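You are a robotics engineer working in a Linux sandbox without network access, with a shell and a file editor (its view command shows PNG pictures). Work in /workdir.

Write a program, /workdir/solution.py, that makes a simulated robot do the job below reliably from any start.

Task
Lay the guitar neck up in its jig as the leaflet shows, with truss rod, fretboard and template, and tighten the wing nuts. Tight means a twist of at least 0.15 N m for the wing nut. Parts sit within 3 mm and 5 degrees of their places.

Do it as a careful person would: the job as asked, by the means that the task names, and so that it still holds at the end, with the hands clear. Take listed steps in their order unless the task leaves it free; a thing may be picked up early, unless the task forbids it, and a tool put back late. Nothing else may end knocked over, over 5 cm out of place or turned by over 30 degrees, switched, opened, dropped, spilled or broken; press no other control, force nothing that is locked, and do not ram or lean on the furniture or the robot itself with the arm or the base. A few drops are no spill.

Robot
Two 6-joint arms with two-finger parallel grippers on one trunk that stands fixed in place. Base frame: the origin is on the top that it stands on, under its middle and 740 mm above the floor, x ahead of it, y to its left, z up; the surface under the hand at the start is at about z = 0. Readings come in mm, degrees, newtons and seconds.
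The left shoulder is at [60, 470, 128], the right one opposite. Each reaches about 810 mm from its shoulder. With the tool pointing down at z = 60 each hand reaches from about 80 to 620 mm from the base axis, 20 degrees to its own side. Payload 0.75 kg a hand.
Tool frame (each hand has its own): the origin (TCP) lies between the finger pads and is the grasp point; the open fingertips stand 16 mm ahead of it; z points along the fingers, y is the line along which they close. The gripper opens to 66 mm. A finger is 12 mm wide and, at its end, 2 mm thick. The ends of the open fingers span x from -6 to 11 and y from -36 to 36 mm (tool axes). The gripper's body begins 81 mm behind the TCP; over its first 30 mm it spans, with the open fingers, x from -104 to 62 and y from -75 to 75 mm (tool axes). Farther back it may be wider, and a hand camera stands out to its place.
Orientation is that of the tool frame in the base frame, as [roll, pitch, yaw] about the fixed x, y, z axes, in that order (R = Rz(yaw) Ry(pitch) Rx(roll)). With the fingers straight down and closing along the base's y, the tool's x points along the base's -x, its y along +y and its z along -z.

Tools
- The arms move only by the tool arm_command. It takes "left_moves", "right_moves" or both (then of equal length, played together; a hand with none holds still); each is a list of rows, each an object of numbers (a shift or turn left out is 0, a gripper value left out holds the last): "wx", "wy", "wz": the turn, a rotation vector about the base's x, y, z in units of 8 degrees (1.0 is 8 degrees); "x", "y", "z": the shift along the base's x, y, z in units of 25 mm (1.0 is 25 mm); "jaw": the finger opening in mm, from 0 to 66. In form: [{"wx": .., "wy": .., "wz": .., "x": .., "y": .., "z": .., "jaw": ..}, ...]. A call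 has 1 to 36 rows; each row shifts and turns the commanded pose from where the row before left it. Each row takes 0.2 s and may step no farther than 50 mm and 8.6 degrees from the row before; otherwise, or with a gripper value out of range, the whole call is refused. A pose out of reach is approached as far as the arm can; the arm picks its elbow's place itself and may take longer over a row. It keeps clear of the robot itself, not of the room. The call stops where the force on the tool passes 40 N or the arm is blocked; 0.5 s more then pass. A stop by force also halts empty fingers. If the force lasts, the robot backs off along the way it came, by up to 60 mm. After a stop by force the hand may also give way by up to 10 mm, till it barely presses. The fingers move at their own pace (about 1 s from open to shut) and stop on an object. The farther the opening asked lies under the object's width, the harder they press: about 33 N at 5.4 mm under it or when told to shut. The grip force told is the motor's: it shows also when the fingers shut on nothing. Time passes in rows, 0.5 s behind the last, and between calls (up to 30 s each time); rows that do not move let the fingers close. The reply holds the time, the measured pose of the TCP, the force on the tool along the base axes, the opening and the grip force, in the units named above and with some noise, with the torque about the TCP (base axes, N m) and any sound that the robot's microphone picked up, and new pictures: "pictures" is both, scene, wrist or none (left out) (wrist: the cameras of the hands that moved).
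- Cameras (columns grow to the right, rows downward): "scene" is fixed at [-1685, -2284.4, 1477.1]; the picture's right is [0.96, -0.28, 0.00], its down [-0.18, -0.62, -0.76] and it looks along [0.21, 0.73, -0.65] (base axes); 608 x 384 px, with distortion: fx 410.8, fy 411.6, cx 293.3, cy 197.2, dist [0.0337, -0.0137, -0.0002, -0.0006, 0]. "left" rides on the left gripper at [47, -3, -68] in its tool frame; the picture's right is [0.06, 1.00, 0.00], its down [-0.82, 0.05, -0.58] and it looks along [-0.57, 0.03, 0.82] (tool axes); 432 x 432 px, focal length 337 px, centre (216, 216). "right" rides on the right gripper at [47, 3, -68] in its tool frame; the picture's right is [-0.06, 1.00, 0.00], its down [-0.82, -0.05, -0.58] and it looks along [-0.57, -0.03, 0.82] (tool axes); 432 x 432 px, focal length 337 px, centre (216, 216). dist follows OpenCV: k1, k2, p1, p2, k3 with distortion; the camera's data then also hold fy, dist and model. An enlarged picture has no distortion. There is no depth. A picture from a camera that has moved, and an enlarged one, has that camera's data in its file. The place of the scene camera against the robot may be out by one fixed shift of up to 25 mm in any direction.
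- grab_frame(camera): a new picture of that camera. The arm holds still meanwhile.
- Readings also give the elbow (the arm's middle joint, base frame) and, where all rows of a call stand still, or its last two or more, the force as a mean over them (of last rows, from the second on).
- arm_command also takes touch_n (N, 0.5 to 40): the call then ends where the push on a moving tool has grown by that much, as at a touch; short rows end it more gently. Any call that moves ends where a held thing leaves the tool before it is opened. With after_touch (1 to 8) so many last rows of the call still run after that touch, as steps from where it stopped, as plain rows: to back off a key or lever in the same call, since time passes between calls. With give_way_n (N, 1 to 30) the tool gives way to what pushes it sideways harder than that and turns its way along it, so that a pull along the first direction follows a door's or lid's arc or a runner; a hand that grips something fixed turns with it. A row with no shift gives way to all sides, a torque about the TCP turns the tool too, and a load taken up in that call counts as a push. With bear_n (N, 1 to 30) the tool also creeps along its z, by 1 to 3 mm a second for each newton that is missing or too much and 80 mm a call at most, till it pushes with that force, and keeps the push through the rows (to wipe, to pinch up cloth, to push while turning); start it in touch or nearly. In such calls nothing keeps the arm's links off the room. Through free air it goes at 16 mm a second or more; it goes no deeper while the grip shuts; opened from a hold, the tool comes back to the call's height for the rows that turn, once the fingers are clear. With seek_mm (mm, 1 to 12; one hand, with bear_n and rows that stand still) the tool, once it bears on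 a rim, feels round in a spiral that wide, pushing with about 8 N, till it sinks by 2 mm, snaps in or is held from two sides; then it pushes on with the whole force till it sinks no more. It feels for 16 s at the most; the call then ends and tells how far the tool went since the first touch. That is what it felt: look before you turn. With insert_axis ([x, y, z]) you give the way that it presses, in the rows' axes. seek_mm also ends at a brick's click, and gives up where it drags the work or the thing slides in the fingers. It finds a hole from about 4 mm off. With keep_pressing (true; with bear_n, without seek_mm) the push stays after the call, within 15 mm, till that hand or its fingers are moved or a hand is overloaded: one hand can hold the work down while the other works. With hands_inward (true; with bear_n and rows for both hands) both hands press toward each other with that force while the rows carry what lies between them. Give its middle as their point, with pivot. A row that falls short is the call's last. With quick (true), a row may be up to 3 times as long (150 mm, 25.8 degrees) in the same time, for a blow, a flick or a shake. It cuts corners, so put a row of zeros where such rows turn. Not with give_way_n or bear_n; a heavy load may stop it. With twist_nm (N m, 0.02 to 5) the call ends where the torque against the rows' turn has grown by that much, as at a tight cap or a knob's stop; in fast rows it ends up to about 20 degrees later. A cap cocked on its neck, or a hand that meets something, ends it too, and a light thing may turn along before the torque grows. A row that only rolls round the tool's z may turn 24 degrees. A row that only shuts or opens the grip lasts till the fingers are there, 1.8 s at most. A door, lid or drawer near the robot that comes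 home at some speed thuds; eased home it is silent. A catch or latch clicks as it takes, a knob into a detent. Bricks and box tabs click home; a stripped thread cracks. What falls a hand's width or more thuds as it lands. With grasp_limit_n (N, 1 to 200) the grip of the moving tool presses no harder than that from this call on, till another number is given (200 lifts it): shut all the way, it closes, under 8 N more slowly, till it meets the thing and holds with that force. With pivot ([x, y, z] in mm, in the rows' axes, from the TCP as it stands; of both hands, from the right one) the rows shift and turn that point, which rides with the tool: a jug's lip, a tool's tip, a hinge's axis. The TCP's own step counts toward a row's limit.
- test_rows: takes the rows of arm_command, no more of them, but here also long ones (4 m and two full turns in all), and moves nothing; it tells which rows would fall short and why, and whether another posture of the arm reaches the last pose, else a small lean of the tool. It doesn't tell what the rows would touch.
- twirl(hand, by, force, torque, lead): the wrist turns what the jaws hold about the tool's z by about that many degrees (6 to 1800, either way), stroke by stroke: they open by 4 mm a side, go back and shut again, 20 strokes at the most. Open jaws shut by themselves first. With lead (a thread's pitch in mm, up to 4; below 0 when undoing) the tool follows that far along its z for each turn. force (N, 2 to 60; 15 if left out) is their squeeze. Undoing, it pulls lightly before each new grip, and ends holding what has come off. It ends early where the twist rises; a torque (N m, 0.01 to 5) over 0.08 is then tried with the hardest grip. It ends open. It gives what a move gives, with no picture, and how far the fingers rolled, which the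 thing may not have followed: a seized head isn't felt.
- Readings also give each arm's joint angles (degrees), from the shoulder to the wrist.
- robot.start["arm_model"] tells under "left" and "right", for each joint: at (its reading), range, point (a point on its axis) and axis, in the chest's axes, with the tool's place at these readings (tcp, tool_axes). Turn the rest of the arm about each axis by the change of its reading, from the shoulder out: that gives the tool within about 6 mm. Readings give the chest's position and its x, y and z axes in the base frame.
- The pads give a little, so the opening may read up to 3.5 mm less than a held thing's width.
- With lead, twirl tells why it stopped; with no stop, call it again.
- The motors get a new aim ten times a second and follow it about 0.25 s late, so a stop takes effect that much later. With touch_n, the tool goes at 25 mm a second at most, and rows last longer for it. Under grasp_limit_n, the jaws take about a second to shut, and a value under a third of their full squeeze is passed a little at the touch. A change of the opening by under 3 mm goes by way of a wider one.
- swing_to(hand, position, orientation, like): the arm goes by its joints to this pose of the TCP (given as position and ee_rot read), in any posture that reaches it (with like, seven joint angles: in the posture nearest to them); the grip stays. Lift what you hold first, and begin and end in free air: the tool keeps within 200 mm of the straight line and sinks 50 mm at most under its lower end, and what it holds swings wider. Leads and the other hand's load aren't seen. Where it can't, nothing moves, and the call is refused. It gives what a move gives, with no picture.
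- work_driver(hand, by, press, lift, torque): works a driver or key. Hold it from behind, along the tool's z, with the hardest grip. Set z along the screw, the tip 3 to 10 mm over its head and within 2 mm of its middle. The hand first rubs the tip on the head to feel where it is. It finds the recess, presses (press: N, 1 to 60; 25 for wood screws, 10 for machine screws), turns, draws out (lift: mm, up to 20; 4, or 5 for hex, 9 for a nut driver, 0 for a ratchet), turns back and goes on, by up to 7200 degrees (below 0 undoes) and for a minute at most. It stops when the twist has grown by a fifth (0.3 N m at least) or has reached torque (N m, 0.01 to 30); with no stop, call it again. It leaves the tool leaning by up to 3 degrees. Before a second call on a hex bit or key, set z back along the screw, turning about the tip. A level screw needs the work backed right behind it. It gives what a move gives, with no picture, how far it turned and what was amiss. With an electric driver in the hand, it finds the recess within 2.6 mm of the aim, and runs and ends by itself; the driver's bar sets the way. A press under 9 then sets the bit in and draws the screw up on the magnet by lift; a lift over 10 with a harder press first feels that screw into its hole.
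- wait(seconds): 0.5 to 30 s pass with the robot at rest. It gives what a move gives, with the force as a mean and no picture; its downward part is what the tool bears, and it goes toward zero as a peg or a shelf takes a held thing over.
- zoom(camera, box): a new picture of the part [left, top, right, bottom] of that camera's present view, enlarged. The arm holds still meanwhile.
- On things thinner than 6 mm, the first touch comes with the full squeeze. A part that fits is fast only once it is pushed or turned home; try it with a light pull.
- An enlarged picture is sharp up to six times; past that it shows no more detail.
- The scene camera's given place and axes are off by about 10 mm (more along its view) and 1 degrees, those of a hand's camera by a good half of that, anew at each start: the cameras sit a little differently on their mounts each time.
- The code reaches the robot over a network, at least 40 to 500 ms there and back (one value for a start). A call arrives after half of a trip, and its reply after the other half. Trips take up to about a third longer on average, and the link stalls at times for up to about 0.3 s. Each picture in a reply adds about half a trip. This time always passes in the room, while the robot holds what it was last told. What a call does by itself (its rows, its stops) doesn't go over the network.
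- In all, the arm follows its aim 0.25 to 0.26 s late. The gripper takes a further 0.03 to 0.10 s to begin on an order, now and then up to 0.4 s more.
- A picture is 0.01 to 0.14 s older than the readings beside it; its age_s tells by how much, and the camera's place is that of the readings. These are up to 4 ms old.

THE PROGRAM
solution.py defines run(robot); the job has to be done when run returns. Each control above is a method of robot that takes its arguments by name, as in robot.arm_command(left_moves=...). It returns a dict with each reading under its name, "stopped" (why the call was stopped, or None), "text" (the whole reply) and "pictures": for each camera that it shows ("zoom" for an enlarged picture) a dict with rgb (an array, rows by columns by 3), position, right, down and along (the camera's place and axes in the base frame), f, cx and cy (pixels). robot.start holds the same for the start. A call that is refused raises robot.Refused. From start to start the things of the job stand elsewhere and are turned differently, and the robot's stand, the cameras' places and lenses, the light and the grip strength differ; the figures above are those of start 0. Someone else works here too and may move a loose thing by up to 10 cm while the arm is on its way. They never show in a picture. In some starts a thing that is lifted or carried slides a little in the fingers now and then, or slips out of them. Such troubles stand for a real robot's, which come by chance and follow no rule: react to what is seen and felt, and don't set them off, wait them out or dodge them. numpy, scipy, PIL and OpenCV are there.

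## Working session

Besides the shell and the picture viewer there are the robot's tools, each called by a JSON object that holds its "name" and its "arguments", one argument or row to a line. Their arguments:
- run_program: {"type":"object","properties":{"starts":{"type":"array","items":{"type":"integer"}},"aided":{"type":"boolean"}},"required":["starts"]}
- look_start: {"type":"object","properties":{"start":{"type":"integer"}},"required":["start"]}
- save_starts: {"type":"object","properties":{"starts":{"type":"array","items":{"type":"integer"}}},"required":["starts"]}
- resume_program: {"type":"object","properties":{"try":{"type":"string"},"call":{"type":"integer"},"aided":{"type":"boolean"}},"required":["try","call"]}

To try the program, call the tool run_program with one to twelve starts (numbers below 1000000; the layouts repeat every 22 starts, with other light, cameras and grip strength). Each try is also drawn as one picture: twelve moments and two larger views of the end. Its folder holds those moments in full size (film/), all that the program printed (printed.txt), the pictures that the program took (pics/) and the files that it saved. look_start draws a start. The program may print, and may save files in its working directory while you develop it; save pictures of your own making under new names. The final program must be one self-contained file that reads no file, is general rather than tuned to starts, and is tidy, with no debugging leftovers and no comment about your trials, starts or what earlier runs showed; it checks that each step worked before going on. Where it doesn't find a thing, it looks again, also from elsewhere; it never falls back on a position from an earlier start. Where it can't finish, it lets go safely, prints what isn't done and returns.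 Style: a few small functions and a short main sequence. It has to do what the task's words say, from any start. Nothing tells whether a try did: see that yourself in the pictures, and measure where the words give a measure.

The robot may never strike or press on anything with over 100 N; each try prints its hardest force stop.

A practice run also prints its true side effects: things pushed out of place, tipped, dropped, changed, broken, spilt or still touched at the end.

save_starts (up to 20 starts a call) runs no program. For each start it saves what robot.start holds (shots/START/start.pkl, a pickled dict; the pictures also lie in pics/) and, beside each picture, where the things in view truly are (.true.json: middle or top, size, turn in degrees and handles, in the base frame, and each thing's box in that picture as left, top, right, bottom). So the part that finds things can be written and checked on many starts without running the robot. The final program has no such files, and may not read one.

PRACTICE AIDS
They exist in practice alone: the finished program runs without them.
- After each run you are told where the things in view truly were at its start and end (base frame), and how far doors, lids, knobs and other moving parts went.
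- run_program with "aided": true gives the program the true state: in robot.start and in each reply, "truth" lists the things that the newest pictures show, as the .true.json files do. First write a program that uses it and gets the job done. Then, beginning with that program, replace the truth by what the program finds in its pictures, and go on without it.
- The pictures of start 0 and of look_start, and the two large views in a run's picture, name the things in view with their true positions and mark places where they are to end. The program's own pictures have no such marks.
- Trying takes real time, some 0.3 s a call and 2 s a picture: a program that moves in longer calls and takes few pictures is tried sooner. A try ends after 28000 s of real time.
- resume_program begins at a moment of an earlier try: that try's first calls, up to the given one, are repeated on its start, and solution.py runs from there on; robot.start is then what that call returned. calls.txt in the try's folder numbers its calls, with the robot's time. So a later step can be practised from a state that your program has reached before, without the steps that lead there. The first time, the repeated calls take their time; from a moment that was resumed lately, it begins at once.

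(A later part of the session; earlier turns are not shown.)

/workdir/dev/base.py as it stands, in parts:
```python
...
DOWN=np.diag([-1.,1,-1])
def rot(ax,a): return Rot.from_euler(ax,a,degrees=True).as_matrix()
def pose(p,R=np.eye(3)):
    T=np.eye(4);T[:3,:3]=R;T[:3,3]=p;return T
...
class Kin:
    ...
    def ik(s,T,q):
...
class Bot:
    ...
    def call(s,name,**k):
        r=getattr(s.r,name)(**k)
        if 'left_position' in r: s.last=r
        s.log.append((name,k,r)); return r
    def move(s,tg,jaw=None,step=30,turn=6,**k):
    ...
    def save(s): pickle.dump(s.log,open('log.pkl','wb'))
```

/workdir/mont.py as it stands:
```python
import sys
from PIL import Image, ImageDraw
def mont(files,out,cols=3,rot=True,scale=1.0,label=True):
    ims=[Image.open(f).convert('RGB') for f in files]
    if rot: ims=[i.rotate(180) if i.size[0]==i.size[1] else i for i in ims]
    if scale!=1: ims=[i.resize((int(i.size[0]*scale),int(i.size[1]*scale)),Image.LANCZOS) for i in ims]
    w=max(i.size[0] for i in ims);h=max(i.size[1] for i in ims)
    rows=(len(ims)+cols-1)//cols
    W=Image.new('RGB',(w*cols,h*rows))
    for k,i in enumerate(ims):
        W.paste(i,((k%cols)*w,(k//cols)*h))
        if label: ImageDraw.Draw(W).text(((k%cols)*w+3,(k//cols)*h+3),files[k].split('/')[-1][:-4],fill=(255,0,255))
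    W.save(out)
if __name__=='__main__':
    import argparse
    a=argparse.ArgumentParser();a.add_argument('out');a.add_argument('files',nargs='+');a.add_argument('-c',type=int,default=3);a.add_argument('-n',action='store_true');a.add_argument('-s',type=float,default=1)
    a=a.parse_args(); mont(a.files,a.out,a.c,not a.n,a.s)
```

{"name": "run_program", "arguments": {
  "starts": [0,1,2,3,4,5,6,7,8,9,10],
  "aided": true
}}

```text
start 0: the program ran to its end; ended at 14 s after 5 calls; force stops 0; side effects: none; picture: runs/005_start0/film.png
truly, at the start (base frame, mm): routed neck blank middle [237.0, 136.0, 13.0], turned -89.0 degrees; truss rod middle [473.0, 351.0, 17.0], turned -90.0 degrees; locating pin middle [358.0, -274.0, 22.0], turned 111.0 degrees; locating pin middle [399.0, -258.0, 22.0], turned 111.0 degrees; drilled fretboard middle [536.0, 351.0, 15.0], turned -90.0 degrees; peghead template middle [486.0, -149.0, 15.0], turned -90.0 degrees; clamp bar middle [626.0, -204.0, 8.0], turned 58.0 degrees; clamp bar middle [515.0, 47.0, 8.0], turned -86.0 degrees; pin block middle [378.0, -266.0, 9.0], turned -69.0 degrees; template rest middle [487.0, -148.0, 6.0], turned -90.0 degrees; fretboard rest middle [511.0, 351.0, 6.0], turned -90.0 degrees; leaflet middle [695.0, 136.0, 133.0], turned -91.0 degrees
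truly, at the end (base frame, mm): routed neck blank middle [237.0, 136.0, 13.0], turned -89.0 degrees; truss rod middle [473.0, 351.0, 17.0], turned -90.0 degrees; locating pin middle [358.0, -274.0, 22.0], turned 111.0 degrees; locating pin middle [399.0, -258.0, 22.0], turned 111.0 degrees; drilled fretboard middle [536.0, 351.0, 15.0], turned -90.0 degrees; peghead template middle [486.0, -149.0, 15.0], turned -90.0 degrees; clamp bar middle [626.0, -204.0, 8.0], turned 58.0 degrees; clamp bar middle [515.0, 47.0, 8.0], turned -86.0 degrees; wing nut middle [348.0, 555.0, 9.0], turned 33.0 degrees; wing nut middle [402.0, 608.0, 9.0], turned 106.0 degrees; wing nut middle [184.0, 530.0, 9.0], turned -43.0 degrees; string pack middle [318.0, -610.0, 9.0], turned -93.0 degrees; pin block middle [378.0, -266.0, 9.0], turned -69.0 degrees; fretboard rest middle [511.0, 351.0, 6.0], turned -90.0 degrees; upper cross brace middle [368.0, 705.0, 8.0], turned 0.0 degrees; leaflet middle [507.0, -720.0, 133.0], turned -90.0 degrees
wall 22.889294147491455

start 1: the program ran to its end; ended at 15 s after 5 calls; force stops 0; side effects: none; picture: runs/005_start1/film.png
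truly, at the start (base frame, mm): routed neck blank middle [225.0, 78.0, 13.0], turned -92.0 degrees; truss rod middle [475.0, 302.0, 17.0], turned -92.0 degrees; locating pin middle [373.0, -303.0, 22.0], turned 83.0 degrees; locating pin middle [417.0, -308.0, 22.0], turned 83.0 degrees; drilled fretboard middle [538.0, 299.0, 15.0], turned -92.0 degrees; peghead template middle [497.0, -189.0, 15.0], turned -89.0 degrees; clamp bar middle [506.0, -11.0, 8.0], turned -96.0 degrees; clamp bar middle [513.0, -65.0, 8.0], turned -90.0 degrees; fretboard rest middle [513.0, 300.0, 6.0], turned -92.0 degrees; template rest middle [498.0, -188.0, 6.0], turned -89.0 degrees; pin block middle [395.0, -306.0, 9.0], turned -97.0 degrees; leaflet middle [696.0, 141.0, 133.0], turned -91.0 degrees
truly, at the end (base frame, mm): routed neck blank middle [225.0, 78.0, 13.0], turned -92.0 degrees; truss rod middle [475.0, 302.0, 17.0], turned -92.0 degrees; locating pin middle [373.0, -303.0, 22.0], turned 83.0 degrees; drilled fretboard middle [538.0, 299.0, 15.0], turned -92.0 degrees; peghead template middle [497.0, -189.0, 15.0], turned -89.0 degrees; clamp bar middle [506.0, -11.0, 8.0], turned -96.0 degrees; clamp bar middle [513.0, -65.0, 8.0], turned -90.0 degrees; wing nut middle [326.0, 581.0, 9.0], turned -123.0 degrees; wing nut middle [501.0, 562.0, 9.0], turned -17.0 degrees; wing nut middle [436.0, 588.0, 9.0], turned 1.0 degrees; pin block middle [395.0, -306.0, 9.0], turned -97.0 degrees; string pack middle [318.0, -660.0, 9.0], turned -93.0 degrees; upper cross brace middle [368.0, 655.0, 8.0], turned 0.0 degrees; fretboard rest middle [513.0, 300.0, 6.0], turned -92.0 degrees; lower cross brace middle [368.0, 705.0, 8.0], turned 0.0 degrees; straight brace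 middle [518.0, 670.0, 8.0], turned -90.0 degrees
wall 28.439491271972656

start 2: the program ran to its end; ended at 14 s after 5 calls; force stops 0; side effects: none; picture: runs/005_start2/film.png
truly, at the start (base frame, mm): routed neck blank middle [227.0, -75.0, 13.0], turned -87.0 degrees; truss rod middle [459.0, 142.0, 17.0], turned -90.0 degrees; locating pin middle [388.0, -433.0, 22.0], turned 91.0 degrees; drilled fretboard middle [522.0, 142.0, 15.0], turned -90.0 degrees; peghead template middle [495.0, -343.0, 15.0], turned -87.0 degrees; clamp bar middle [514.0, -152.0, 8.0], turned -87.0 degrees; clamp bar middle [553.0, -213.0, 8.0], turned 102.0 degrees; fretboard rest middle [497.0, 142.0, 6.0], turned -90.0 degrees; pin block middle [366.0, -433.0, 9.0], turned -89.0 degrees; leaflet middle [698.0, 73.0, 133.0], turned -89.0 degrees; upper cross brace middle [368.0, 505.0, 8.0], turned 0.0 degrees
truly, at the end (base frame, mm): routed neck blank middle [227.0, -75.0, 13.0], turned -87.0 degrees; truss rod middle [459.0, 142.0, 17.0], turned -90.0 degrees; locating pin middle [344.0, -434.0, 22.0], turned 91.0 degrees; locating pin middle [388.0, -433.0, 22.0], turned 91.0 degrees; drilled fretboard middle [522.0, 142.0, 15.0], turned -90.0 degrees; peghead template middle [495.0, -343.0, 15.0], turned -87.0 degrees; clamp bar middle [514.0, -152.0, 8.0], turned -87.0 degrees; clamp bar middle [553.0, -213.0, 8.0], turned 102.0 degrees; wing nut middle [196.0, 405.0, 9.0], turned 90.0 degrees; wing nut middle [280.0, 452.0, 9.0], turned -48.0 degrees; wing nut middle [347.0, 354.0, 9.0], turned -150.0 degrees; wing nut middle [248.0, 339.0, 9.0], turned -100.0 degrees; pin block middle [366.0, -433.0, 9.0], turned -89.0 degrees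; upper cross brace middle [368.0, 505.0, 8.0], turned 0.0 degrees; lower cross brace middle [368.0, 555.0, 8.0], turned 0.0 degrees; template rest middle [496.0, -342.0, 6.0], turned -87.0 degrees
wall 27.012662410736084

start 3: the program ran to its end; ended at 15 s after 5 calls; force stops 0; side effects: none; picture: runs/005_start3/film.png
truly, at the start (base frame, mm): routed neck blank middle [174.0, -31.0, 13.0], turned -95.0 degrees; truss rod middle [474.0, 230.0, 17.0], turned -93.0 degrees; drilled fretboard middle [537.0, 226.0, 15.0], turned -93.0 degrees; peghead template middle [554.0, -281.0, 15.0], turned -76.0 degrees; clamp bar middle [510.0, -55.0, 8.0], turned -93.0 degrees; clamp bar middle [514.0, -125.0, 8.0], turned 78.0 degrees; pin block middle [320.0, -359.0, 9.0], turned -87.0 degrees; fretboard rest middle [512.0, 227.0, 6.0], turned -93.0 degrees; leaflet middle [692.0, 72.0, 133.0], turned -90.0 degrees
truly, at the end (base frame, mm): routed neck blank middle [174.0, -31.0, 13.0], turned -95.0 degrees; truss rod middle [474.0, 230.0, 17.0], turned -93.0 degrees; locating pin middle [298.0, -360.0, 22.0], turned 93.0 degrees; locating pin middle [342.0, -358.0, 22.0], turned 93.0 degrees; drilled fretboard middle [537.0, 226.0, 15.0], turned -93.0 degrees; peghead template middle [554.0, -281.0, 15.0], turned -76.0 degrees; clamp bar middle [510.0, -55.0, 8.0], turned -93.0 degrees; clamp bar middle [514.0, -125.0, 8.0], turned 78.0 degrees; wing nut middle [179.0, 489.0, 9.0], turned -89.0 degrees; wing nut middle [283.0, 446.0, 9.0], turned -177.0 degrees; wing nut middle [462.0, 550.0, 9.0], turned 137.0 degrees; pin block middle [320.0, -359.0, 9.0], turned -87.0 degrees; upper cross brace middle [368.0, 605.0, 8.0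], turned 0.0 degrees; lower cross brace middle [368.0, 655.0, 8.0], turned 0.0 degrees; string pack middle [318.0, -710.0, 9.0], turned -93.0 degrees; straight brace middle [518.0, 620.0, 8.0], turned -90.0 degrees
wall 28.588281631469727

start 4: the program ran to its end; ended at 14 s after 5 calls; force stops 0; side effects: none; picture: runs/005_start4/film.png
truly, at the start (base frame, mm): routed neck blank middle [189.0, -27.0, 13.0], turned -90.0 degrees; truss rod middle [418.0, 136.0, 17.0], turned -89.0 degrees; drilled fretboard middle [481.0, 137.0, 15.0], turned -89.0 degrees; peghead template middle [459.0, -271.0, 15.0], turned -84.0 degrees; clamp bar middle [460.0, -140.0, 8.0], turned -92.0 degrees; clamp bar middle [574.0, -353.0, 8.0], turned -11.0 degrees; template rest middle [460.0, -270.0, 6.0], turned -84.0 degrees; pin block middle [275.0, -469.0, 9.0], turned -92.0 degrees; fretboard rest middle [456.0, 136.0, 6.0], turned -89.0 degrees; leaflet middle [646.0, 7.0, 133.0], turned -90.0 degrees
truly, at the end (base frame, mm): routed neck blank middle [189.0, -27.0, 13.0], turned -90.0 degrees; truss rod middle [418.0, 136.0, 17.0], turned -89.0 degrees; locating pin middle [253.0, -468.0, 22.0], turned 88.0 degrees; locating pin middle [297.0, -469.0, 22.0], turned 88.0 degrees; drilled fretboard middle [481.0, 137.0, 15.0], turned -89.0 degrees; peghead template middle [459.0, -271.0, 15.0], turned -84.0 degrees; clamp bar middle [460.0, -140.0, 8.0], turned -92.0 degrees; clamp bar middle [574.0, -353.0, 8.0], turned -11.0 degrees; wing nut middle [337.0, 439.0, 9.0], turned 151.0 degrees; wing nut middle [303.0, 382.0, 9.0], turned 69.0 degrees; pin block middle [275.0, -469.0, 9.0], turned -92.0 degrees; upper cross brace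 middle [318.0, 505.0, 8.0], turned 0.0 degrees; lower cross brace middle [318.0, 555.0, 8.0], turned 0.0 degrees; straight brace middle [468.0, 520.0, 8.0], turned -90.0 degrees
wall 23.627660989761353

start 5: the program ran to its end; ended at 14 s after 5 calls; force stops 0; side effects: none; picture: runs/005_start5/film.png
truly, at the start (base frame, mm): routed neck blank middle [192.0, -41.0, 13.0], turned -77.0 degrees; truss rod middle [467.0, 241.0, 17.0], turned -88.0 degrees; drilled fretboard middle [530.0, 243.0, 15.0], turned -88.0 degrees; peghead template middle [550.0, -289.0, 15.0], turned -105.0 degrees; clamp bar middle [504.0, -66.0, 8.0], turned -89.0 degrees; clamp bar middle [511.0, -127.0, 8.0], turned -99.0 degrees; fretboard rest middle [505.0, 242.0, 6.0], turned -88.0 degrees; pin block middle [390.0, -351.0, 9.0], turned -84.0 degrees; template rest middle [551.0, -288.0, 6.0], turned -105.0 degrees; leaflet middle [696.0, 55.0, 133.0], turned -88.0 degrees
truly, at the end (base frame, mm): routed neck blank middle [192.0, -41.0, 13.0], turned -77.0 degrees; truss rod middle [467.0, 241.0, 17.0], turned -88.0 degrees; locating pin middle [368.0, -353.0, 22.0], turned 96.0 degrees; drilled fretboard middle [530.0, 243.0, 15.0], turned -88.0 degrees; peghead template middle [550.0, -289.0, 15.0], turned -105.0 degrees; clamp bar middle [504.0, -66.0, 8.0], turned -89.0 degrees; clamp bar middle [511.0, -127.0, 8.0], turned -99.0 degrees; wing nut middle [429.0, 500.0, 9.0], turned 130.0 degrees; wing nut middle [246.0, 418.0, 9.0], turned 64.0 degrees; pin block middle [390.0, -351.0, 9.0], turned -84.0 degrees; upper cross brace middle [368.0, 605.0, 8.0], turned 0.0 degrees; lower cross brace middle [368.0, 655.0, 8.0], turned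 0.0 degrees; string pack middle [318.0, -710.0, 9.0], turned -93.0 degrees; straight brace middle [518.0, 620.0, 8.0], turned -90.0 degrees; fretboard rest middle [505.0, 242.0, 6.0], turned -88.0 degrees
wall 27.12576174736023

start 6: the program ran to its end; ended at 16 s after 5 calls; force stops 0; side effects: none; picture: runs/005_start6/film.png
truly, at the start (base frame, mm): routed neck blank middle [182.0, -6.0, 13.0], turned -97.0 degrees; truss rod middle [455.0, 321.0, 17.0], turned -89.0 degrees; locating pin middle [373.0, -242.0, 22.0], turned 115.0 degrees; drilled fretboard middle [518.0, 322.0, 15.0], turned -89.0 degrees; peghead template middle [498.0, -146.0, 15.0], turned -114.0 degrees; clamp bar middle [505.0, 34.0, 8.0], turned -94.0 degrees; clamp bar middle [520.0, -16.0, 8.0], turned -84.0 degrees; template rest middle [499.0, -145.0, 6.0], turned -114.0 degrees; pin block middle [353.0, -252.0, 9.0], turned -65.0 degrees; fretboard rest middle [493.0, 322.0, 6.0], turned -89.0 degrees; leaflet middle [699.0, 166.0, 133.0], turned -90.0 degrees
truly, at the end (base frame, mm): routed neck blank middle [182.0, -6.0, 13.0], turned -97.0 degrees; truss rod middle [455.0, 321.0, 17.0], turned -89.0 degrees; locating pin middle [333.0, -261.0, 22.0], turned 115.0 degrees; locating pin middle [373.0, -242.0, 22.0], turned 115.0 degrees; drilled fretboard middle [518.0, 322.0, 15.0], turned -89.0 degrees; peghead template middle [498.0, -146.0, 15.0], turned -114.0 degrees; clamp bar middle [505.0, 34.0, 8.0], turned -94.0 degrees; clamp bar middle [520.0, -16.0, 8.0], turned -84.0 degrees; wing nut middle [240.0, 409.0, 9.0], turned -104.0 degrees; wing nut middle [270.0, 619.0, 9.0], turned -120.0 degrees; wing nut middle [245.0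, 481.0, 9.0], turned -45.0 degrees; string pack middle [318.0, -610.0, 9.0], turned -93.0 degrees; pin block middle [353.0, -252.0, 9.0], turned -65.0 degrees; fretboard rest middle [493.0, 322.0, 6.0], turned -89.0 degrees; upper cross brace middle [368.0, 705.0, 8.0], turned 0.0 degrees; leaflet middle [507.0, -720.0, 133.0], turned -90.0 degrees
wall 29.152559280395508

start 7: the program ran to its end; ended at 14 s after 5 calls; force stops 0; side effects: none; picture: runs/005_start7/film.png
truly, at the start (base frame, mm): routed neck blank middle [215.0, 145.0, 13.0], turned -93.0 degrees; truss rod middle [468.0, 236.0, 17.0], turned -88.0 degrees; drilled fretboard middle [531.0, 238.0, 15.0], turned -88.0 degrees; peghead template middle [560.0, -280.0, 15.0], turned -69.0 degrees; clamp bar middle [517.0, -70.0, 8.0], turned -87.0 degrees; clamp bar middle [510.0, -116.0, 8.0], turned -89.0 degrees; fretboard rest middle [506.0, 237.0, 6.0], turned -88.0 degrees; pin block middle [233.0, -302.0, 9.0], turned -115.0 degrees; leaflet middle [691.0, 51.0, 133.0], turned -91.0 degrees; upper cross brace middle [368.0, 605.0, 8.0], turned 0.0 degrees; lower cross brace middle [368.0, 655.0, 8.0], turned 0.0 degrees
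truly, at the end (base frame, mm): routed neck blank middle [215.0, 145.0, 13.0], turned -93.0 degrees; truss rod middle [468.0, 236.0, 17.0], turned -88.0 degrees; locating pin middle [253.0, -311.0, 22.0], turned 65.0 degrees; drilled fretboard middle [531.0, 238.0, 15.0], turned -88.0 degrees; peghead template middle [560.0, -280.0, 15.0], turned -69.0 degrees; clamp bar middle [517.0, -70.0, 8.0], turned -87.0 degrees; clamp bar middle [510.0, -116.0, 8.0], turned -89.0 degrees; wing nut middle [314.0, 472.0, 9.0], turned -160.0 degrees; wing nut middle [476.0, 554.0, 9.0], turned 173.0 degrees; wing nut middle [358.0, 540.0, 9.0], turned 12.0 degrees; wing nut middle [295.0, 530.0, 9.0], turned 149.0 degrees; pin block middle [233.0, -302.0, 9.0], turned -115.0 degrees; upper cross brace middle [368.0, 605.0, 8.0], turned 0.0 degrees; lower cross brace middle [368.0, 655.0, 8.0], turned 0.0 degrees; string pack middle [318.0, -710.0, 9.0], turned -93.0 degrees; straight brace middle [518.0, 620.0, 8.0], turned -90.0 degrees
wall 28.150343418121338

start 8: the program ran to its end; ended at 15 s after 5 calls; force stops 0; side effects: none; picture: runs/005_start8/film.png
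truly, at the start (base frame, mm): routed neck blank middle [171.0, -18.0, 13.0], turned 94.0 degrees; truss rod middle [461.0, 125.0, 17.0], turned -88.0 degrees; drilled fretboard middle [524.0, 127.0, 15.0], turned -88.0 degrees; peghead template middle [568.0, -348.0, 15.0], turned -106.0 degrees; clamp bar middle [508.0, -162.0, 8.0], turned -93.0 degrees; clamp bar middle [513.0, -215.0, 8.0], turned -90.0 degrees; fretboard rest middle [499.0, 126.0, 6.0], turned -88.0 degrees; leaflet middle [697.0, -8.0, 133.0], turned -91.0 degrees; pin block middle [334.0, -463.0, 9.0], turned -80.0 degrees
truly, at the end (base frame, mm): routed neck blank middle [171.0, -18.0, 13.0], turned 94.0 degrees; truss rod middle [461.0, 125.0, 17.0], turned -88.0 degrees; locating pin middle [312.0, -466.0, 22.0], turned 100.0 degrees; locating pin middle [356.0, -459.0, 22.0], turned 100.0 degrees; drilled fretboard middle [524.0, 127.0, 15.0], turned -88.0 degrees; peghead template middle [568.0, -348.0, 15.0], turned -106.0 degrees; clamp bar middle [508.0, -162.0, 8.0], turned -93.0 degrees; clamp bar middle [513.0, -215.0, 8.0], turned -90.0 degrees; wing nut middle [461.0, 464.0, 9.0], turned -43.0 degrees; wing nut middle [330.0, 402.0, 9.0], turned -112.0 degrees; wing nut middle [281.0, 471.0, 9.0], turned 171.0 degrees; wing nut middle [383.0, 449.0, 9.0], turned 160.0 degrees; pin block middle [334.0, -463.0, 9.0], turned -80.0 degrees; upper cross brace middle [368.0, 505.0, 8.0], turned 0.0 degrees; lower cross brace middle [368.0, 555.0, 8.0], turned 0.0 degrees; straight brace middle [518.0, 520.0, 8.0], turned -90.0 degrees
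wall 29.110860586166382

start 9: the program ran to its end; ended at 15 s after 5 calls; force stops 0; side effects: none; picture: runs/005_start9/film.png
truly, at the start (base frame, mm): routed neck blank middle [151.0, -5.0, 13.0], turned 96.0 degrees; truss rod middle [474.0, 150.0, 17.0], turned -93.0 degrees; drilled fretboard middle [536.0, 146.0, 15.0], turned -93.0 degrees; peghead template middle [555.0, -386.0, 15.0], turned -115.0 degrees; clamp bar middle [507.0, -117.0, 8.0], turned -92.0 degrees; clamp bar middle [507.0, -194.0, 8.0], turned -84.0 degrees; wing nut middle [357.0, 337.0, 9.0], turned 167.0 degrees; wing nut middle [481.0, 437.0, 9.0], turned -60.0 degrees; wing nut middle [301.0, 410.0, 9.0], turned -162.0 degrees; wing nut middle [341.0, 455.0, 9.0], turned 33.0 degrees; fretboard rest middle [512.0, 147.0, 6.0], turned -93.0 degrees; leaflet middle [692.0, -30.0, 133.0], turned -90.0 degrees; pin block middle [340.0, -484.0, 9.0], turned -63.0 degrees
truly, at the end (base frame, mm): routed neck blank middle [151.0, -5.0, 13.0], turned 96.0 degrees; truss rod middle [474.0, 150.0, 17.0], turned -93.0 degrees; locating pin middle [321.0, -494.0, 22.0], turned 117.0 degrees; locating pin middle [360.0, -474.0, 22.0], turned 117.0 degrees; drilled fretboard middle [536.0, 146.0, 15.0], turned -93.0 degrees; peghead template middle [555.0, -386.0, 15.0], turned -115.0 degrees; clamp bar middle [507.0, -117.0, 8.0], turned -92.0 degrees; clamp bar middle [507.0, -194.0, 8.0], turned -84.0 degrees; wing nut middle [357.0, 337.0, 9.0], turned 167.0 degrees; wing nut middle [481.0, 437.0, 9.0], turned -60.0 degrees; wing nut middle [301.0, 410.0, 9.0], turned -162.0 degrees; wing nut middle [341.0, 455.0, 9.0], turned 33.0 degrees; pin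 block middle [340.0, -484.0, 9.0], turned -63.0 degrees; upper cross brace middle [368.0, 505.0, 8.0], turned 0.0 degrees; lower cross brace middle [368.0, 555.0, 8.0], turned 0.0 degrees; straight brace middle [518.0, 520.0, 8.0], turned -90.0 degrees
wall 26.7426176071167

start 10: the program ran to its end; ended at 14 s after 5 calls; force stops 0; side effects: none; picture: runs/005_start10/film.png
truly, at the start (base frame, mm): routed neck blank middle [236.0, -42.0, 13.0], turned -91.0 degrees; truss rod middle [465.0, 126.0, 17.0], turned -85.0 degrees; drilled fretboard middle [528.0, 130.0, 15.0], turned -85.0 degrees; peghead template middle [493.0, -363.0, 15.0], turned -89.0 degrees; clamp bar middle [495.0, -181.0, 8.0], turned -130.0 degrees; clamp bar middle [611.0, -349.0, 8.0], turned 174.0 degrees; template rest middle [494.0, -362.0, 6.0], turned -89.0 degrees; fretboard rest middle [503.0, 128.0, 6.0], turned -85.0 degrees; pin block middle [298.0, -468.0, 9.0], turned -73.0 degrees; leaflet middle [692.0, -30.0, 133.0], turned -90.0 degrees
truly, at the end (base frame, mm): routed neck blank middle [236.0, -42.0, 13.0], turned -91.0 degrees; truss rod middle [465.0, 126.0, 17.0], turned -85.0 degrees; locating pin middle [277.0, -474.0, 22.0], turned 107.0 degrees; locating pin middle [319.0, -461.0, 22.0], turned 107.0 degrees; drilled fretboard middle [528.0, 130.0, 15.0], turned -85.0 degrees; peghead template middle [493.0, -363.0, 15.0], turned -89.0 degrees; clamp bar middle [495.0, -181.0, 8.0], turned -130.0 degrees; clamp bar middle [611.0, -349.0, 8.0], turned 174.0 degrees; wing nut middle [432.0, 403.0, 9.0], turned 2.0 degrees; pin block middle [298.0, -468.0, 9.0], turned -73.0 degrees; upper cross brace middle [368.0,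 505.0, 8.0], turned 0.0 degrees; lower cross brace middle [368.0, 555.0, 8.0], turned 0.0 degrees; template rest middle [494.0, -362.0, 6.0], turned -89.0 degrees; straight brace middle [518.0, 520.0, 8.0], turned -90.0 degrees
wall 24.31859588623047
```

```bash
cd /workdir; ls runs/005_start0/pics | grep png | tr '\n' ' '; cat > ov.py <<'E'
import sys,glob
from mont import mont
fs=[]
for d in sys.argv[1:]:
    p=sorted(glob.glob(d+'/pics/*.png')); L=[f for f in p if 'left' in f][1:]; R=[f for f in p if 'right' in f][1:]
    fs+=[L[2],L[3],L[0],L[1],R[1],R[0],R[3],R[2]]
mont(fs,'pics/a.png',4,True,0.9)
E
python3 ov.py runs/005_start0 runs/005_start9; ls -la --time-style=full-iso runs/005_start*/printed.txt | cut -c30-
```

```text
000_left.png 000_right.png 000_scene.png 001_left.png 001_right.png 002_left.png 002_right.png 005_left.png 005_right.png 006_left.png 006_right.png 026-12-21 23:17:51.406051001 +0000 runs/005_start0/printed.txt
026-12-21 23:16:52.010048954 +0000 runs/005_start1/printed.txt
026-12-21 23:17:50.546050971 +0000 runs/005_start10/printed.txt
026-12-21 23:17:22.486050004 +0000 runs/005_start2/printed.txt
026-12-21 23:16:52.610048974 +0000 runs/005_start3/printed.txt
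026-12-21 23:17:49.426050933 +0000 runs/005_start4/printed.txt
026-12-21 23:17:19.374049897 +0000 runs/005_start5/printed.txt
026-12-21 23:17:22.462050003 +0000 runs/005_start6/printed.txt
026-12-21 23:16:51.710048943 +0000 runs/005_start7/printed.txt
026-12-21 23:16:52.686048977 +0000 runs/005_start8/printed.txt
026-12-21 23:17:20.070049921 +0000 runs/005_start9/printed.txt
```

View /workdir/pics/a.png

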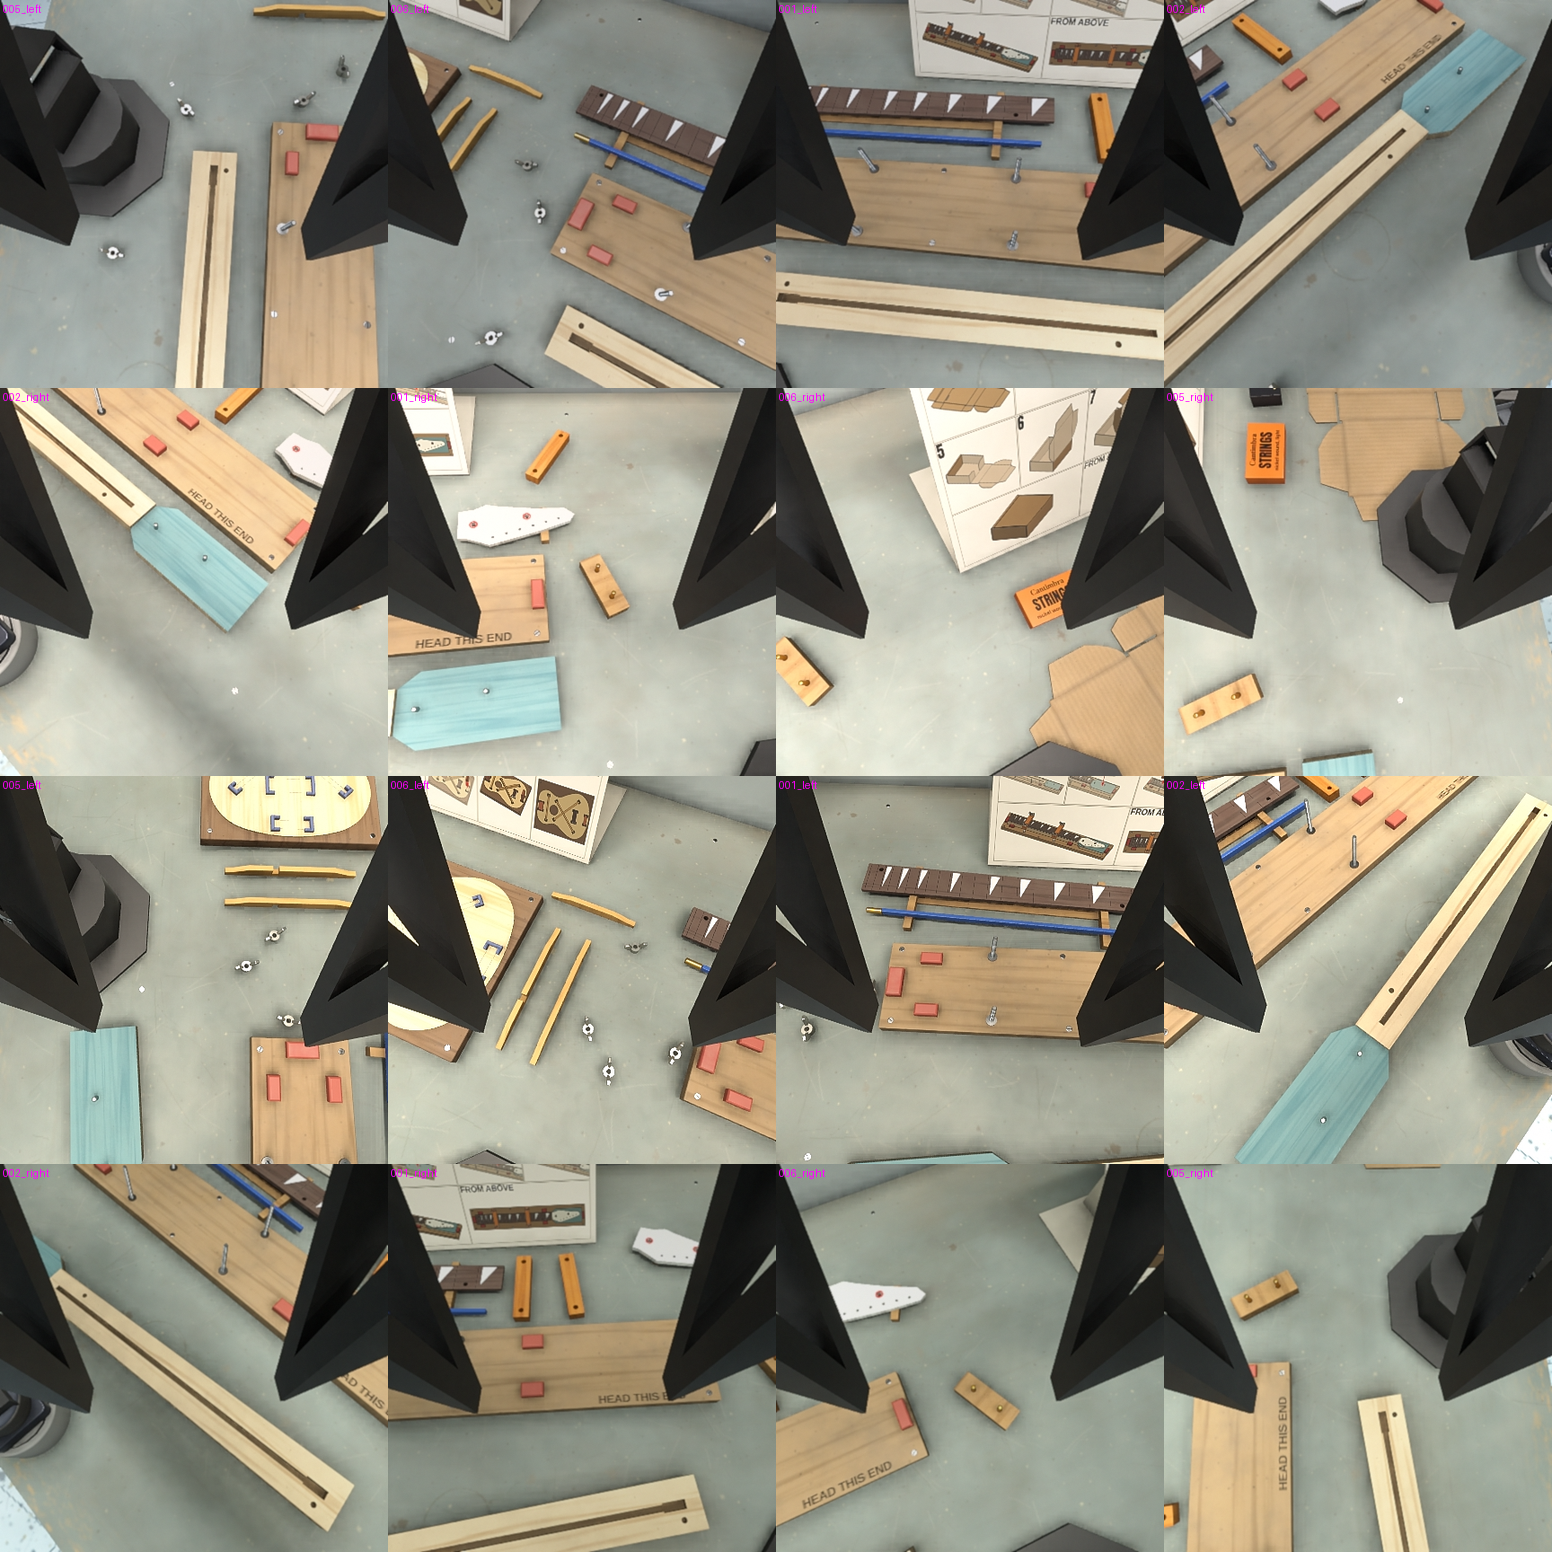

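```bash
cd /workdir; cat >> dev/base.py <<'E'
def cam_pose(p): return pose(p['position'],Rot.from_matrix(np.array([p['right'],p['down'],p['along']]).T).as_matrix())
def project(p,X,C=None):
    C=cam_pose(p) if C is None else C
    Y=(np.atleast_2d(X)-C[:3,3])@C[:3,:3]
    return Y[:,:2]/Y[:,2:]*p['f']+[p['cx'],p['cy']]
def view_pose(X,yaw,pitch,dist,lean=22):
    R=rot('z',yaw)@rot('y',pitch)@DOWN
    d=np.array([-np.sin(np.radians(lean)),0,np.cos(np.radians(lean))])
    return pose(np.array(X,float)-R@(np.array([47,0,-68])+d*dist),R)
E
cat > dev/e2.py <<'E'
def run(robot):
    b=Bot(robot)
    def go(h,X,yaw,pitch,dist,zooms=()):
        T=view_pose(X,yaw,pitch,dist)
        q,e=b.kin[h].ik(T,np.array(b.last[h+'_joint angles'])[J])
        if e>1: print('skip',h,X,yaw,pitch,dist,q,e); return
        r=b.move({h:T},pictures='wrist')
        for P,w in zooms:
            u,v=np.clip(project(r['pictures'][h],P)[0],w/2,432-w/2)
            b.call('zoom',camera=h,box=[u-w/2,v-w/2,u+w/2,v+w/2])
    r=b.move({'left':pose([400,60,300],rot('y',-25)@DOWN)},pictures='wrist')
    b.call('zoom',camera='left',box=[100,120,330,350])
    go('left',[400,250,20],0,0,280)
    go('left',[500,200,20],0,0,230,[([520,170,18],150)])
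    go('left',[500,350,20],0,0,280)
    go('left',[500,520,20],0,0,230,[([475,550,18],110),([545,560,18],130)])
    go('left',[500,520,20],60,-15,230,[([475,550,18],110)])
    go('left',[400,600,10],30,-20,200,[([402,608,9],110)])
    go('left',[348,555,10],33,0,200,[([348,555,9],110)])
    go('left',[348,555,10],120,0,200,[([348,555,9],110)])
    go('left',[370,450,20],90,10,250)
    go('left',[370,450,20],0,0,250,[([370,470,20],200)])
    go('left',[370,340,20],0,-10,250,[([325,340,40],130)])
    go('left',[370,340,20],-90,-10,280)
    go('left',[240,430,20],-90,0,230,[([237,430,26],150)])
    go('left',[240,430,20],0,10,230,[([237,430,26],150)])
    go('left',[300,400,20],0,10,340)
    go('left',[300,250,20],0,10,340)
    go('left',[300,250,20],-90,0,340)
    go('left',[300,120,20],-40,0,320)
    go('left',[340,120,20],0,0,300)
    b.move({'left':pose([250,400,250],DOWN)})
    go('right',[340,50,20],0,0,300)
    go('right',[300,100,20],80,0,300)
    go('right',[240,0,20],80,0,230,[([237,10,26],180)])
    go('right',[240,-80,20],0,0,260,[([237,-40,26],130)])
    go('right',[300,-120,20],0,10,340)
    go('right',[300,-120,20],90,10,340)
    go('right',[370,-160,20],0,0,250)
    go('right',[486,-149,20],0,0,250,[([486,-100,18],150)])
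    go('right',[486,-149,20],80,0,250)
    go('right',[626,-204,10],0,-10,250,[([626,-204,16],200)])
    go('right',[380,-266,20],-70,0,220,[([378,-266,20],180)])
    go('right',[380,-266,20],20,-10,220,[([358,-274,25],110)])
    go('right',[330,-200,20],-60,0,330)
    b.move({'right':pose([300,-300,250],DOWN)})
    for j in (40,20,6,0):
        r=b.move({h:b.cmd[h] for h in b.cmd},jaw=j,pictures='wrist')
    b.save()
E
cat dev/base.py dev/e2.py > solution.py
```

```text
(no output)
```

{"name": "run_program", "arguments": {
  "starts": [0,22,44,66],
  "aided": true
}}

```text
start 0: the program ran to its end; ended at 97 s after 55 calls; force stops 0; side effects: none; picture: runs/006_start0/film.png
truly, at the start (base frame, mm): routed neck blank middle [237.0, 136.0, 13.0], turned -89.0 degrees; truss rod middle [473.0, 351.0, 17.0], turned -90.0 degrees; locating pin middle [358.0, -274.0, 22.0], turned 111.0 degrees; locating pin middle [399.0, -258.0, 22.0], turned 111.0 degrees; drilled fretboard middle [536.0, 351.0, 15.0], turned -90.0 degrees; peghead template middle [486.0, -149.0, 15.0], turned -90.0 degrees; clamp bar middle [626.0, -204.0, 8.0], turned 58.0 degrees; clamp bar middle [515.0, 47.0, 8.0], turned -86.0 degrees; pin block middle [378.0, -266.0, 9.0], turned -69.0 degrees; template rest middle [487.0, -148.0, 6.0], turned -90.0 degrees; fretboard rest middle [511.0, 351.0, 6.0], turned -90.0 degrees; leaflet middle [695.0, 136.0, 133.0], turned -91.0 degrees
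truly, at the end (base frame, mm): routed neck blank middle [237.0, 136.0, 13.0], turned -89.0 degrees; truss rod middle [473.0, 351.0, 17.0], turned -90.0 degrees; locating pin middle [358.0, -274.0, 22.0], turned 111.0 degrees; locating pin middle [399.0, -258.0, 22.0], turned 111.0 degrees; drilled fretboard middle [536.0, 351.0, 15.0], turned -90.0 degrees; peghead template middle [486.0, -149.0, 15.0], turned -90.0 degrees; clamp bar middle [626.0, -204.0, 8.0], turned 58.0 degrees; clamp bar middle [515.0, 47.0, 8.0], turned -86.0 degrees; wing nut middle [348.0, 555.0, 9.0], turned 33.0 degrees; wing nut middle [402.0, 608.0, 9.0], turned 106.0 degrees; pin block middle [378.0, -266.0, 9.0], turned -69.0 degrees; template rest middle [487.0, -148.0, 6.0], turned -90.0 degrees; fretboard rest middle [511.0, 351.0, 6.0], turned -90.0 degrees; string pack middle [318.0, -610.0, 9.0], turned -93.0 degrees; upper cross brace middle [368.0, 705.0, 8.0], turned 0.0 degrees; lower cross brace middle [368.0, 755.0, 8.0], turned 0.0 degrees
skip right [340, 50, 20] 0 0 300 [ 67.57  42.57  27.     0.04 109.26  67.54] 31.80187049249873
skip right [300, 100, 20] 80 0 300 [ 65.68  38.81  33.49  -0.01 105.19 -14.37] 23.262358782805904

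start 22: the program ran to its end; ended at 101 s after 55 calls; force stops 0; side effects: none; picture: runs/006_start22/film.png
truly, at the start (base frame, mm): routed neck blank middle [237.0, 136.0, 13.0], turned -89.0 degrees; truss rod middle [473.0, 351.0, 17.0], turned -90.0 degrees; locating pin middle [358.0, -274.0, 22.0], turned 111.0 degrees; locating pin middle [399.0, -258.0, 22.0], turned 111.0 degrees; drilled fretboard middle [536.0, 351.0, 15.0], turned -90.0 degrees; peghead template middle [486.0, -149.0, 15.0], turned -90.0 degrees; clamp bar middle [626.0, -204.0, 8.0], turned 58.0 degrees; clamp bar middle [515.0, 47.0, 8.0], turned -86.0 degrees; template rest middle [487.0, -148.0, 6.0], turned -90.0 degrees; pin block middle [378.0, -266.0, 9.0], turned -69.0 degrees; fretboard rest middle [511.0, 351.0, 6.0], turned -90.0 degrees; leaflet middle [695.0, 136.0, 133.0], turned -91.0 degrees
truly, at the end (base frame, mm): routed neck blank middle [237.0, 136.0, 13.0], turned -89.0 degrees; truss rod middle [473.0, 351.0, 17.0], turned -90.0 degrees; locating pin middle [358.0, -274.0, 22.0], turned 111.0 degrees; locating pin middle [399.0, -258.0, 22.0], turned 111.0 degrees; drilled fretboard middle [536.0, 351.0, 15.0], turned -90.0 degrees; peghead template middle [486.0, -149.0, 15.0], turned -90.0 degrees; clamp bar middle [626.0, -204.0, 8.0], turned 58.0 degrees; clamp bar middle [515.0, 47.0, 8.0], turned -86.0 degrees; wing nut middle [348.0, 555.0, 9.0], turned 33.0 degrees; wing nut middle [402.0, 608.0, 9.0], turned 106.0 degrees; pin block middle [378.0, -266.0, 9.0], turned -69.0 degrees; template rest middle [487.0, -148.0, 6.0], turned -90.0 degrees; fretboard rest middle [511.0, 351.0, 6.0], turned -90.0 degrees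; string pack middle [318.0, -610.0, 9.0], turned -93.0 degrees; upper cross brace middle [368.0, 705.0, 8.0], turned 0.0 degrees; lower cross brace middle [368.0, 755.0, 8.0], turned 0.0 degrees
skip right [340, 50, 20] 0 0 300 [ 67.57  52.27   7.4    0.04 119.13  67.55] 36.94036887712831
skip right [300, 100, 20] 80 0 300 [ 65.67  42.    27.51  -0.01 109.48 -14.38] 25.63135051381987

start 44: the program ran to its end; ended at 97 s after 55 calls; force stops 0; side effects: none; picture: runs/006_start44/film.png
truly, at the start (base frame, mm): routed neck blank middle [237.0, 136.0, 13.0], turned -89.0 degrees; truss rod middle [473.0, 351.0, 17.0], turned -90.0 degrees; locating pin middle [358.0, -274.0, 22.0], turned 111.0 degrees; locating pin middle [399.0, -258.0, 22.0], turned 111.0 degrees; drilled fretboard middle [536.0, 351.0, 15.0], turned -90.0 degrees; peghead template middle [486.0, -149.0, 15.0], turned -90.0 degrees; clamp bar middle [626.0, -204.0, 8.0], turned 58.0 degrees; clamp bar middle [515.0, 47.0, 8.0], turned -86.0 degrees; pin block middle [378.0, -266.0, 9.0], turned -69.0 degrees; template rest middle [487.0, -148.0, 6.0], turned -90.0 degrees; fretboard rest middle [511.0, 351.0, 6.0], turned -90.0 degrees; leaflet middle [695.0, 136.0, 133.0], turned -91.0 degrees
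truly, at the end (base frame, mm): routed neck blank middle [237.0, 136.0, 13.0], turned -89.0 degrees; truss rod middle [473.0, 351.0, 17.0], turned -90.0 degrees; locating pin middle [358.0, -274.0, 22.0], turned 111.0 degrees; locating pin middle [399.0, -258.0, 22.0], turned 111.0 degrees; drilled fretboard middle [536.0, 351.0, 15.0], turned -90.0 degrees; peghead template middle [486.0, -149.0, 15.0], turned -90.0 degrees; clamp bar middle [626.0, -204.0, 8.0], turned 58.0 degrees; wing nut middle [348.0, 555.0, 9.0], turned 33.0 degrees; wing nut middle [403.0, 608.0, 9.0], turned 106.0 degrees; wing nut middle [185.0, 530.0, 9.0], turned -43.0 degrees; pin block middle [378.0, -266.0, 9.0], turned -69.0 degrees; fretboard rest middle [511.0, 351.0, 6.0], turned -90.0 degrees; string pack middle [318.0, -610.0, 9.0], turned -93.0 degrees; upper cross brace middle [368.0, 705.0, 8.0], turned 0.0 degrees; lower cross brace middle [368.0, 755.0, 8.0], turned 0.0 degrees
skip right [340, 50, 20] 0 0 300 [ 67.55  42.58  27.     0.04 109.24  67.52] 31.838893069718544
skip right [300, 100, 20] 80 0 300 [ 65.66  42.27  27.    -0.02 109.77 -14.4 ] 25.683155007703384

start 66: the program ran to its end; ended at 118 s after 55 calls; force stops 0; side effects: none; picture: runs/006_start66/film.png
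truly, at the start (base frame, mm): routed neck blank middle [237.0, 136.0, 13.0], turned -89.0 degrees; truss rod middle [473.0, 351.0, 17.0], turned -90.0 degrees; locating pin middle [358.0, -274.0, 22.0], turned 111.0 degrees; locating pin middle [399.0, -258.0, 22.0], turned 111.0 degrees; drilled fretboard middle [536.0, 351.0, 15.0], turned -90.0 degrees; peghead template middle [486.0, -149.0, 15.0], turned -90.0 degrees; clamp bar middle [626.0, -204.0, 8.0], turned 58.0 degrees; clamp bar middle [515.0, 47.0, 8.0], turned -86.0 degrees; pin block middle [378.0, -266.0, 9.0], turned -69.0 degrees; template rest middle [487.0, -148.0, 6.0], turned -90.0 degrees; fretboard rest middle [511.0, 351.0, 6.0], turned -90.0 degrees; leaflet middle [695.0, 136.0, 133.0], turned -91.0 degrees
truly, at the end (base frame, mm): routed neck blank middle [237.0, 136.0, 13.0], turned -89.0 degrees; truss rod middle [473.0, 351.0, 17.0], turned -90.0 degrees; locating pin middle [358.0, -274.0, 22.0], turned 111.0 degrees; locating pin middle [399.0, -258.0, 22.0], turned 111.0 degrees; drilled fretboard middle [536.0, 351.0, 15.0], turned -90.0 degrees; peghead template middle [486.0, -149.0, 15.0], turned -90.0 degrees; clamp bar middle [626.0, -204.0, 8.0], turned 58.0 degrees; clamp bar middle [515.0, 47.0, 8.0], turned -86.0 degrees; wing nut middle [348.0, 555.0, 9.0], turned 33.0 degrees; wing nut middle [402.0, 608.0, 9.0], turned 106.0 degrees; wing nut middle [184.0, 530.0, 9.0], turned -43.0 degrees; pin block middle [378.0, -266.0, 9.0], turned -69.0 degrees; template rest middle [487.0, -148.0, 6.0], turned -90.0 degrees; fretboard rest middle [511.0, 351.0, 6.0], turned -90.0 degrees; string pack middle [318.0, -610.0, 9.0], turned -93.0 degrees; upper cross brace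 middle [368.0, 705.0, 8.0], turned 0.0 degrees
skip right [340, 50, 20] 0 0 300 [ 67.58  42.57  27.     0.04 109.26  67.54] 31.81659180344217
skip right [300, 100, 20] 80 0 300 [ 65.69  38.34  34.23  -0.02 104.22 -14.36] 22.839569400216813
```

```bash
cd /workdir; P=runs/006_start0/pics; ls $P | grep png | tr '\n' ' '; python3 mont.py pics/a.png $(ls $P/*zoom.png) -c 4 -s 0.95; python3 mont.py pics/b.png $(ls $P/*left.png | tail -8) $(ls $P/*right.png | tail -4) -c 4 -s 0.8
```

```text
000_left.png 000_right.png 000_scene.png 001_left.png 002_zoom.png 003_left.png 004_left.png 006_zoom.png 007_left.png 008_left.png 009_zoom.png 010_zoom.png 011_left.png 013_zoom.png 014_left.png 015_zoom.png 016_left.png 017_zoom.png 018_left.png 020_zoom.png 021_left.png 022_left.png 024_zoom.png 025_left.png 026_zoom.png 027_left.png 029_left.png 030_zoom.png 031_left.png 033_zoom.png 034_left.png 035_left.png 036_left.png 038_left.png 039_left.png 042_right.png 043_zoom.png 044_right.png 046_zoom.png 047_right.png 048_right.png 050_right.png 051_right.png 053_zoom.png 054_right.png 055_right.png 057_zoom.png 058_right.png 059_zoom.png 060_right.png 062_zoom.png 063_right.png 066_left.png 066_right.png 067_left.png 067_right.png 068_left.png 068_right.png 069_left.png 069_right.png 
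```

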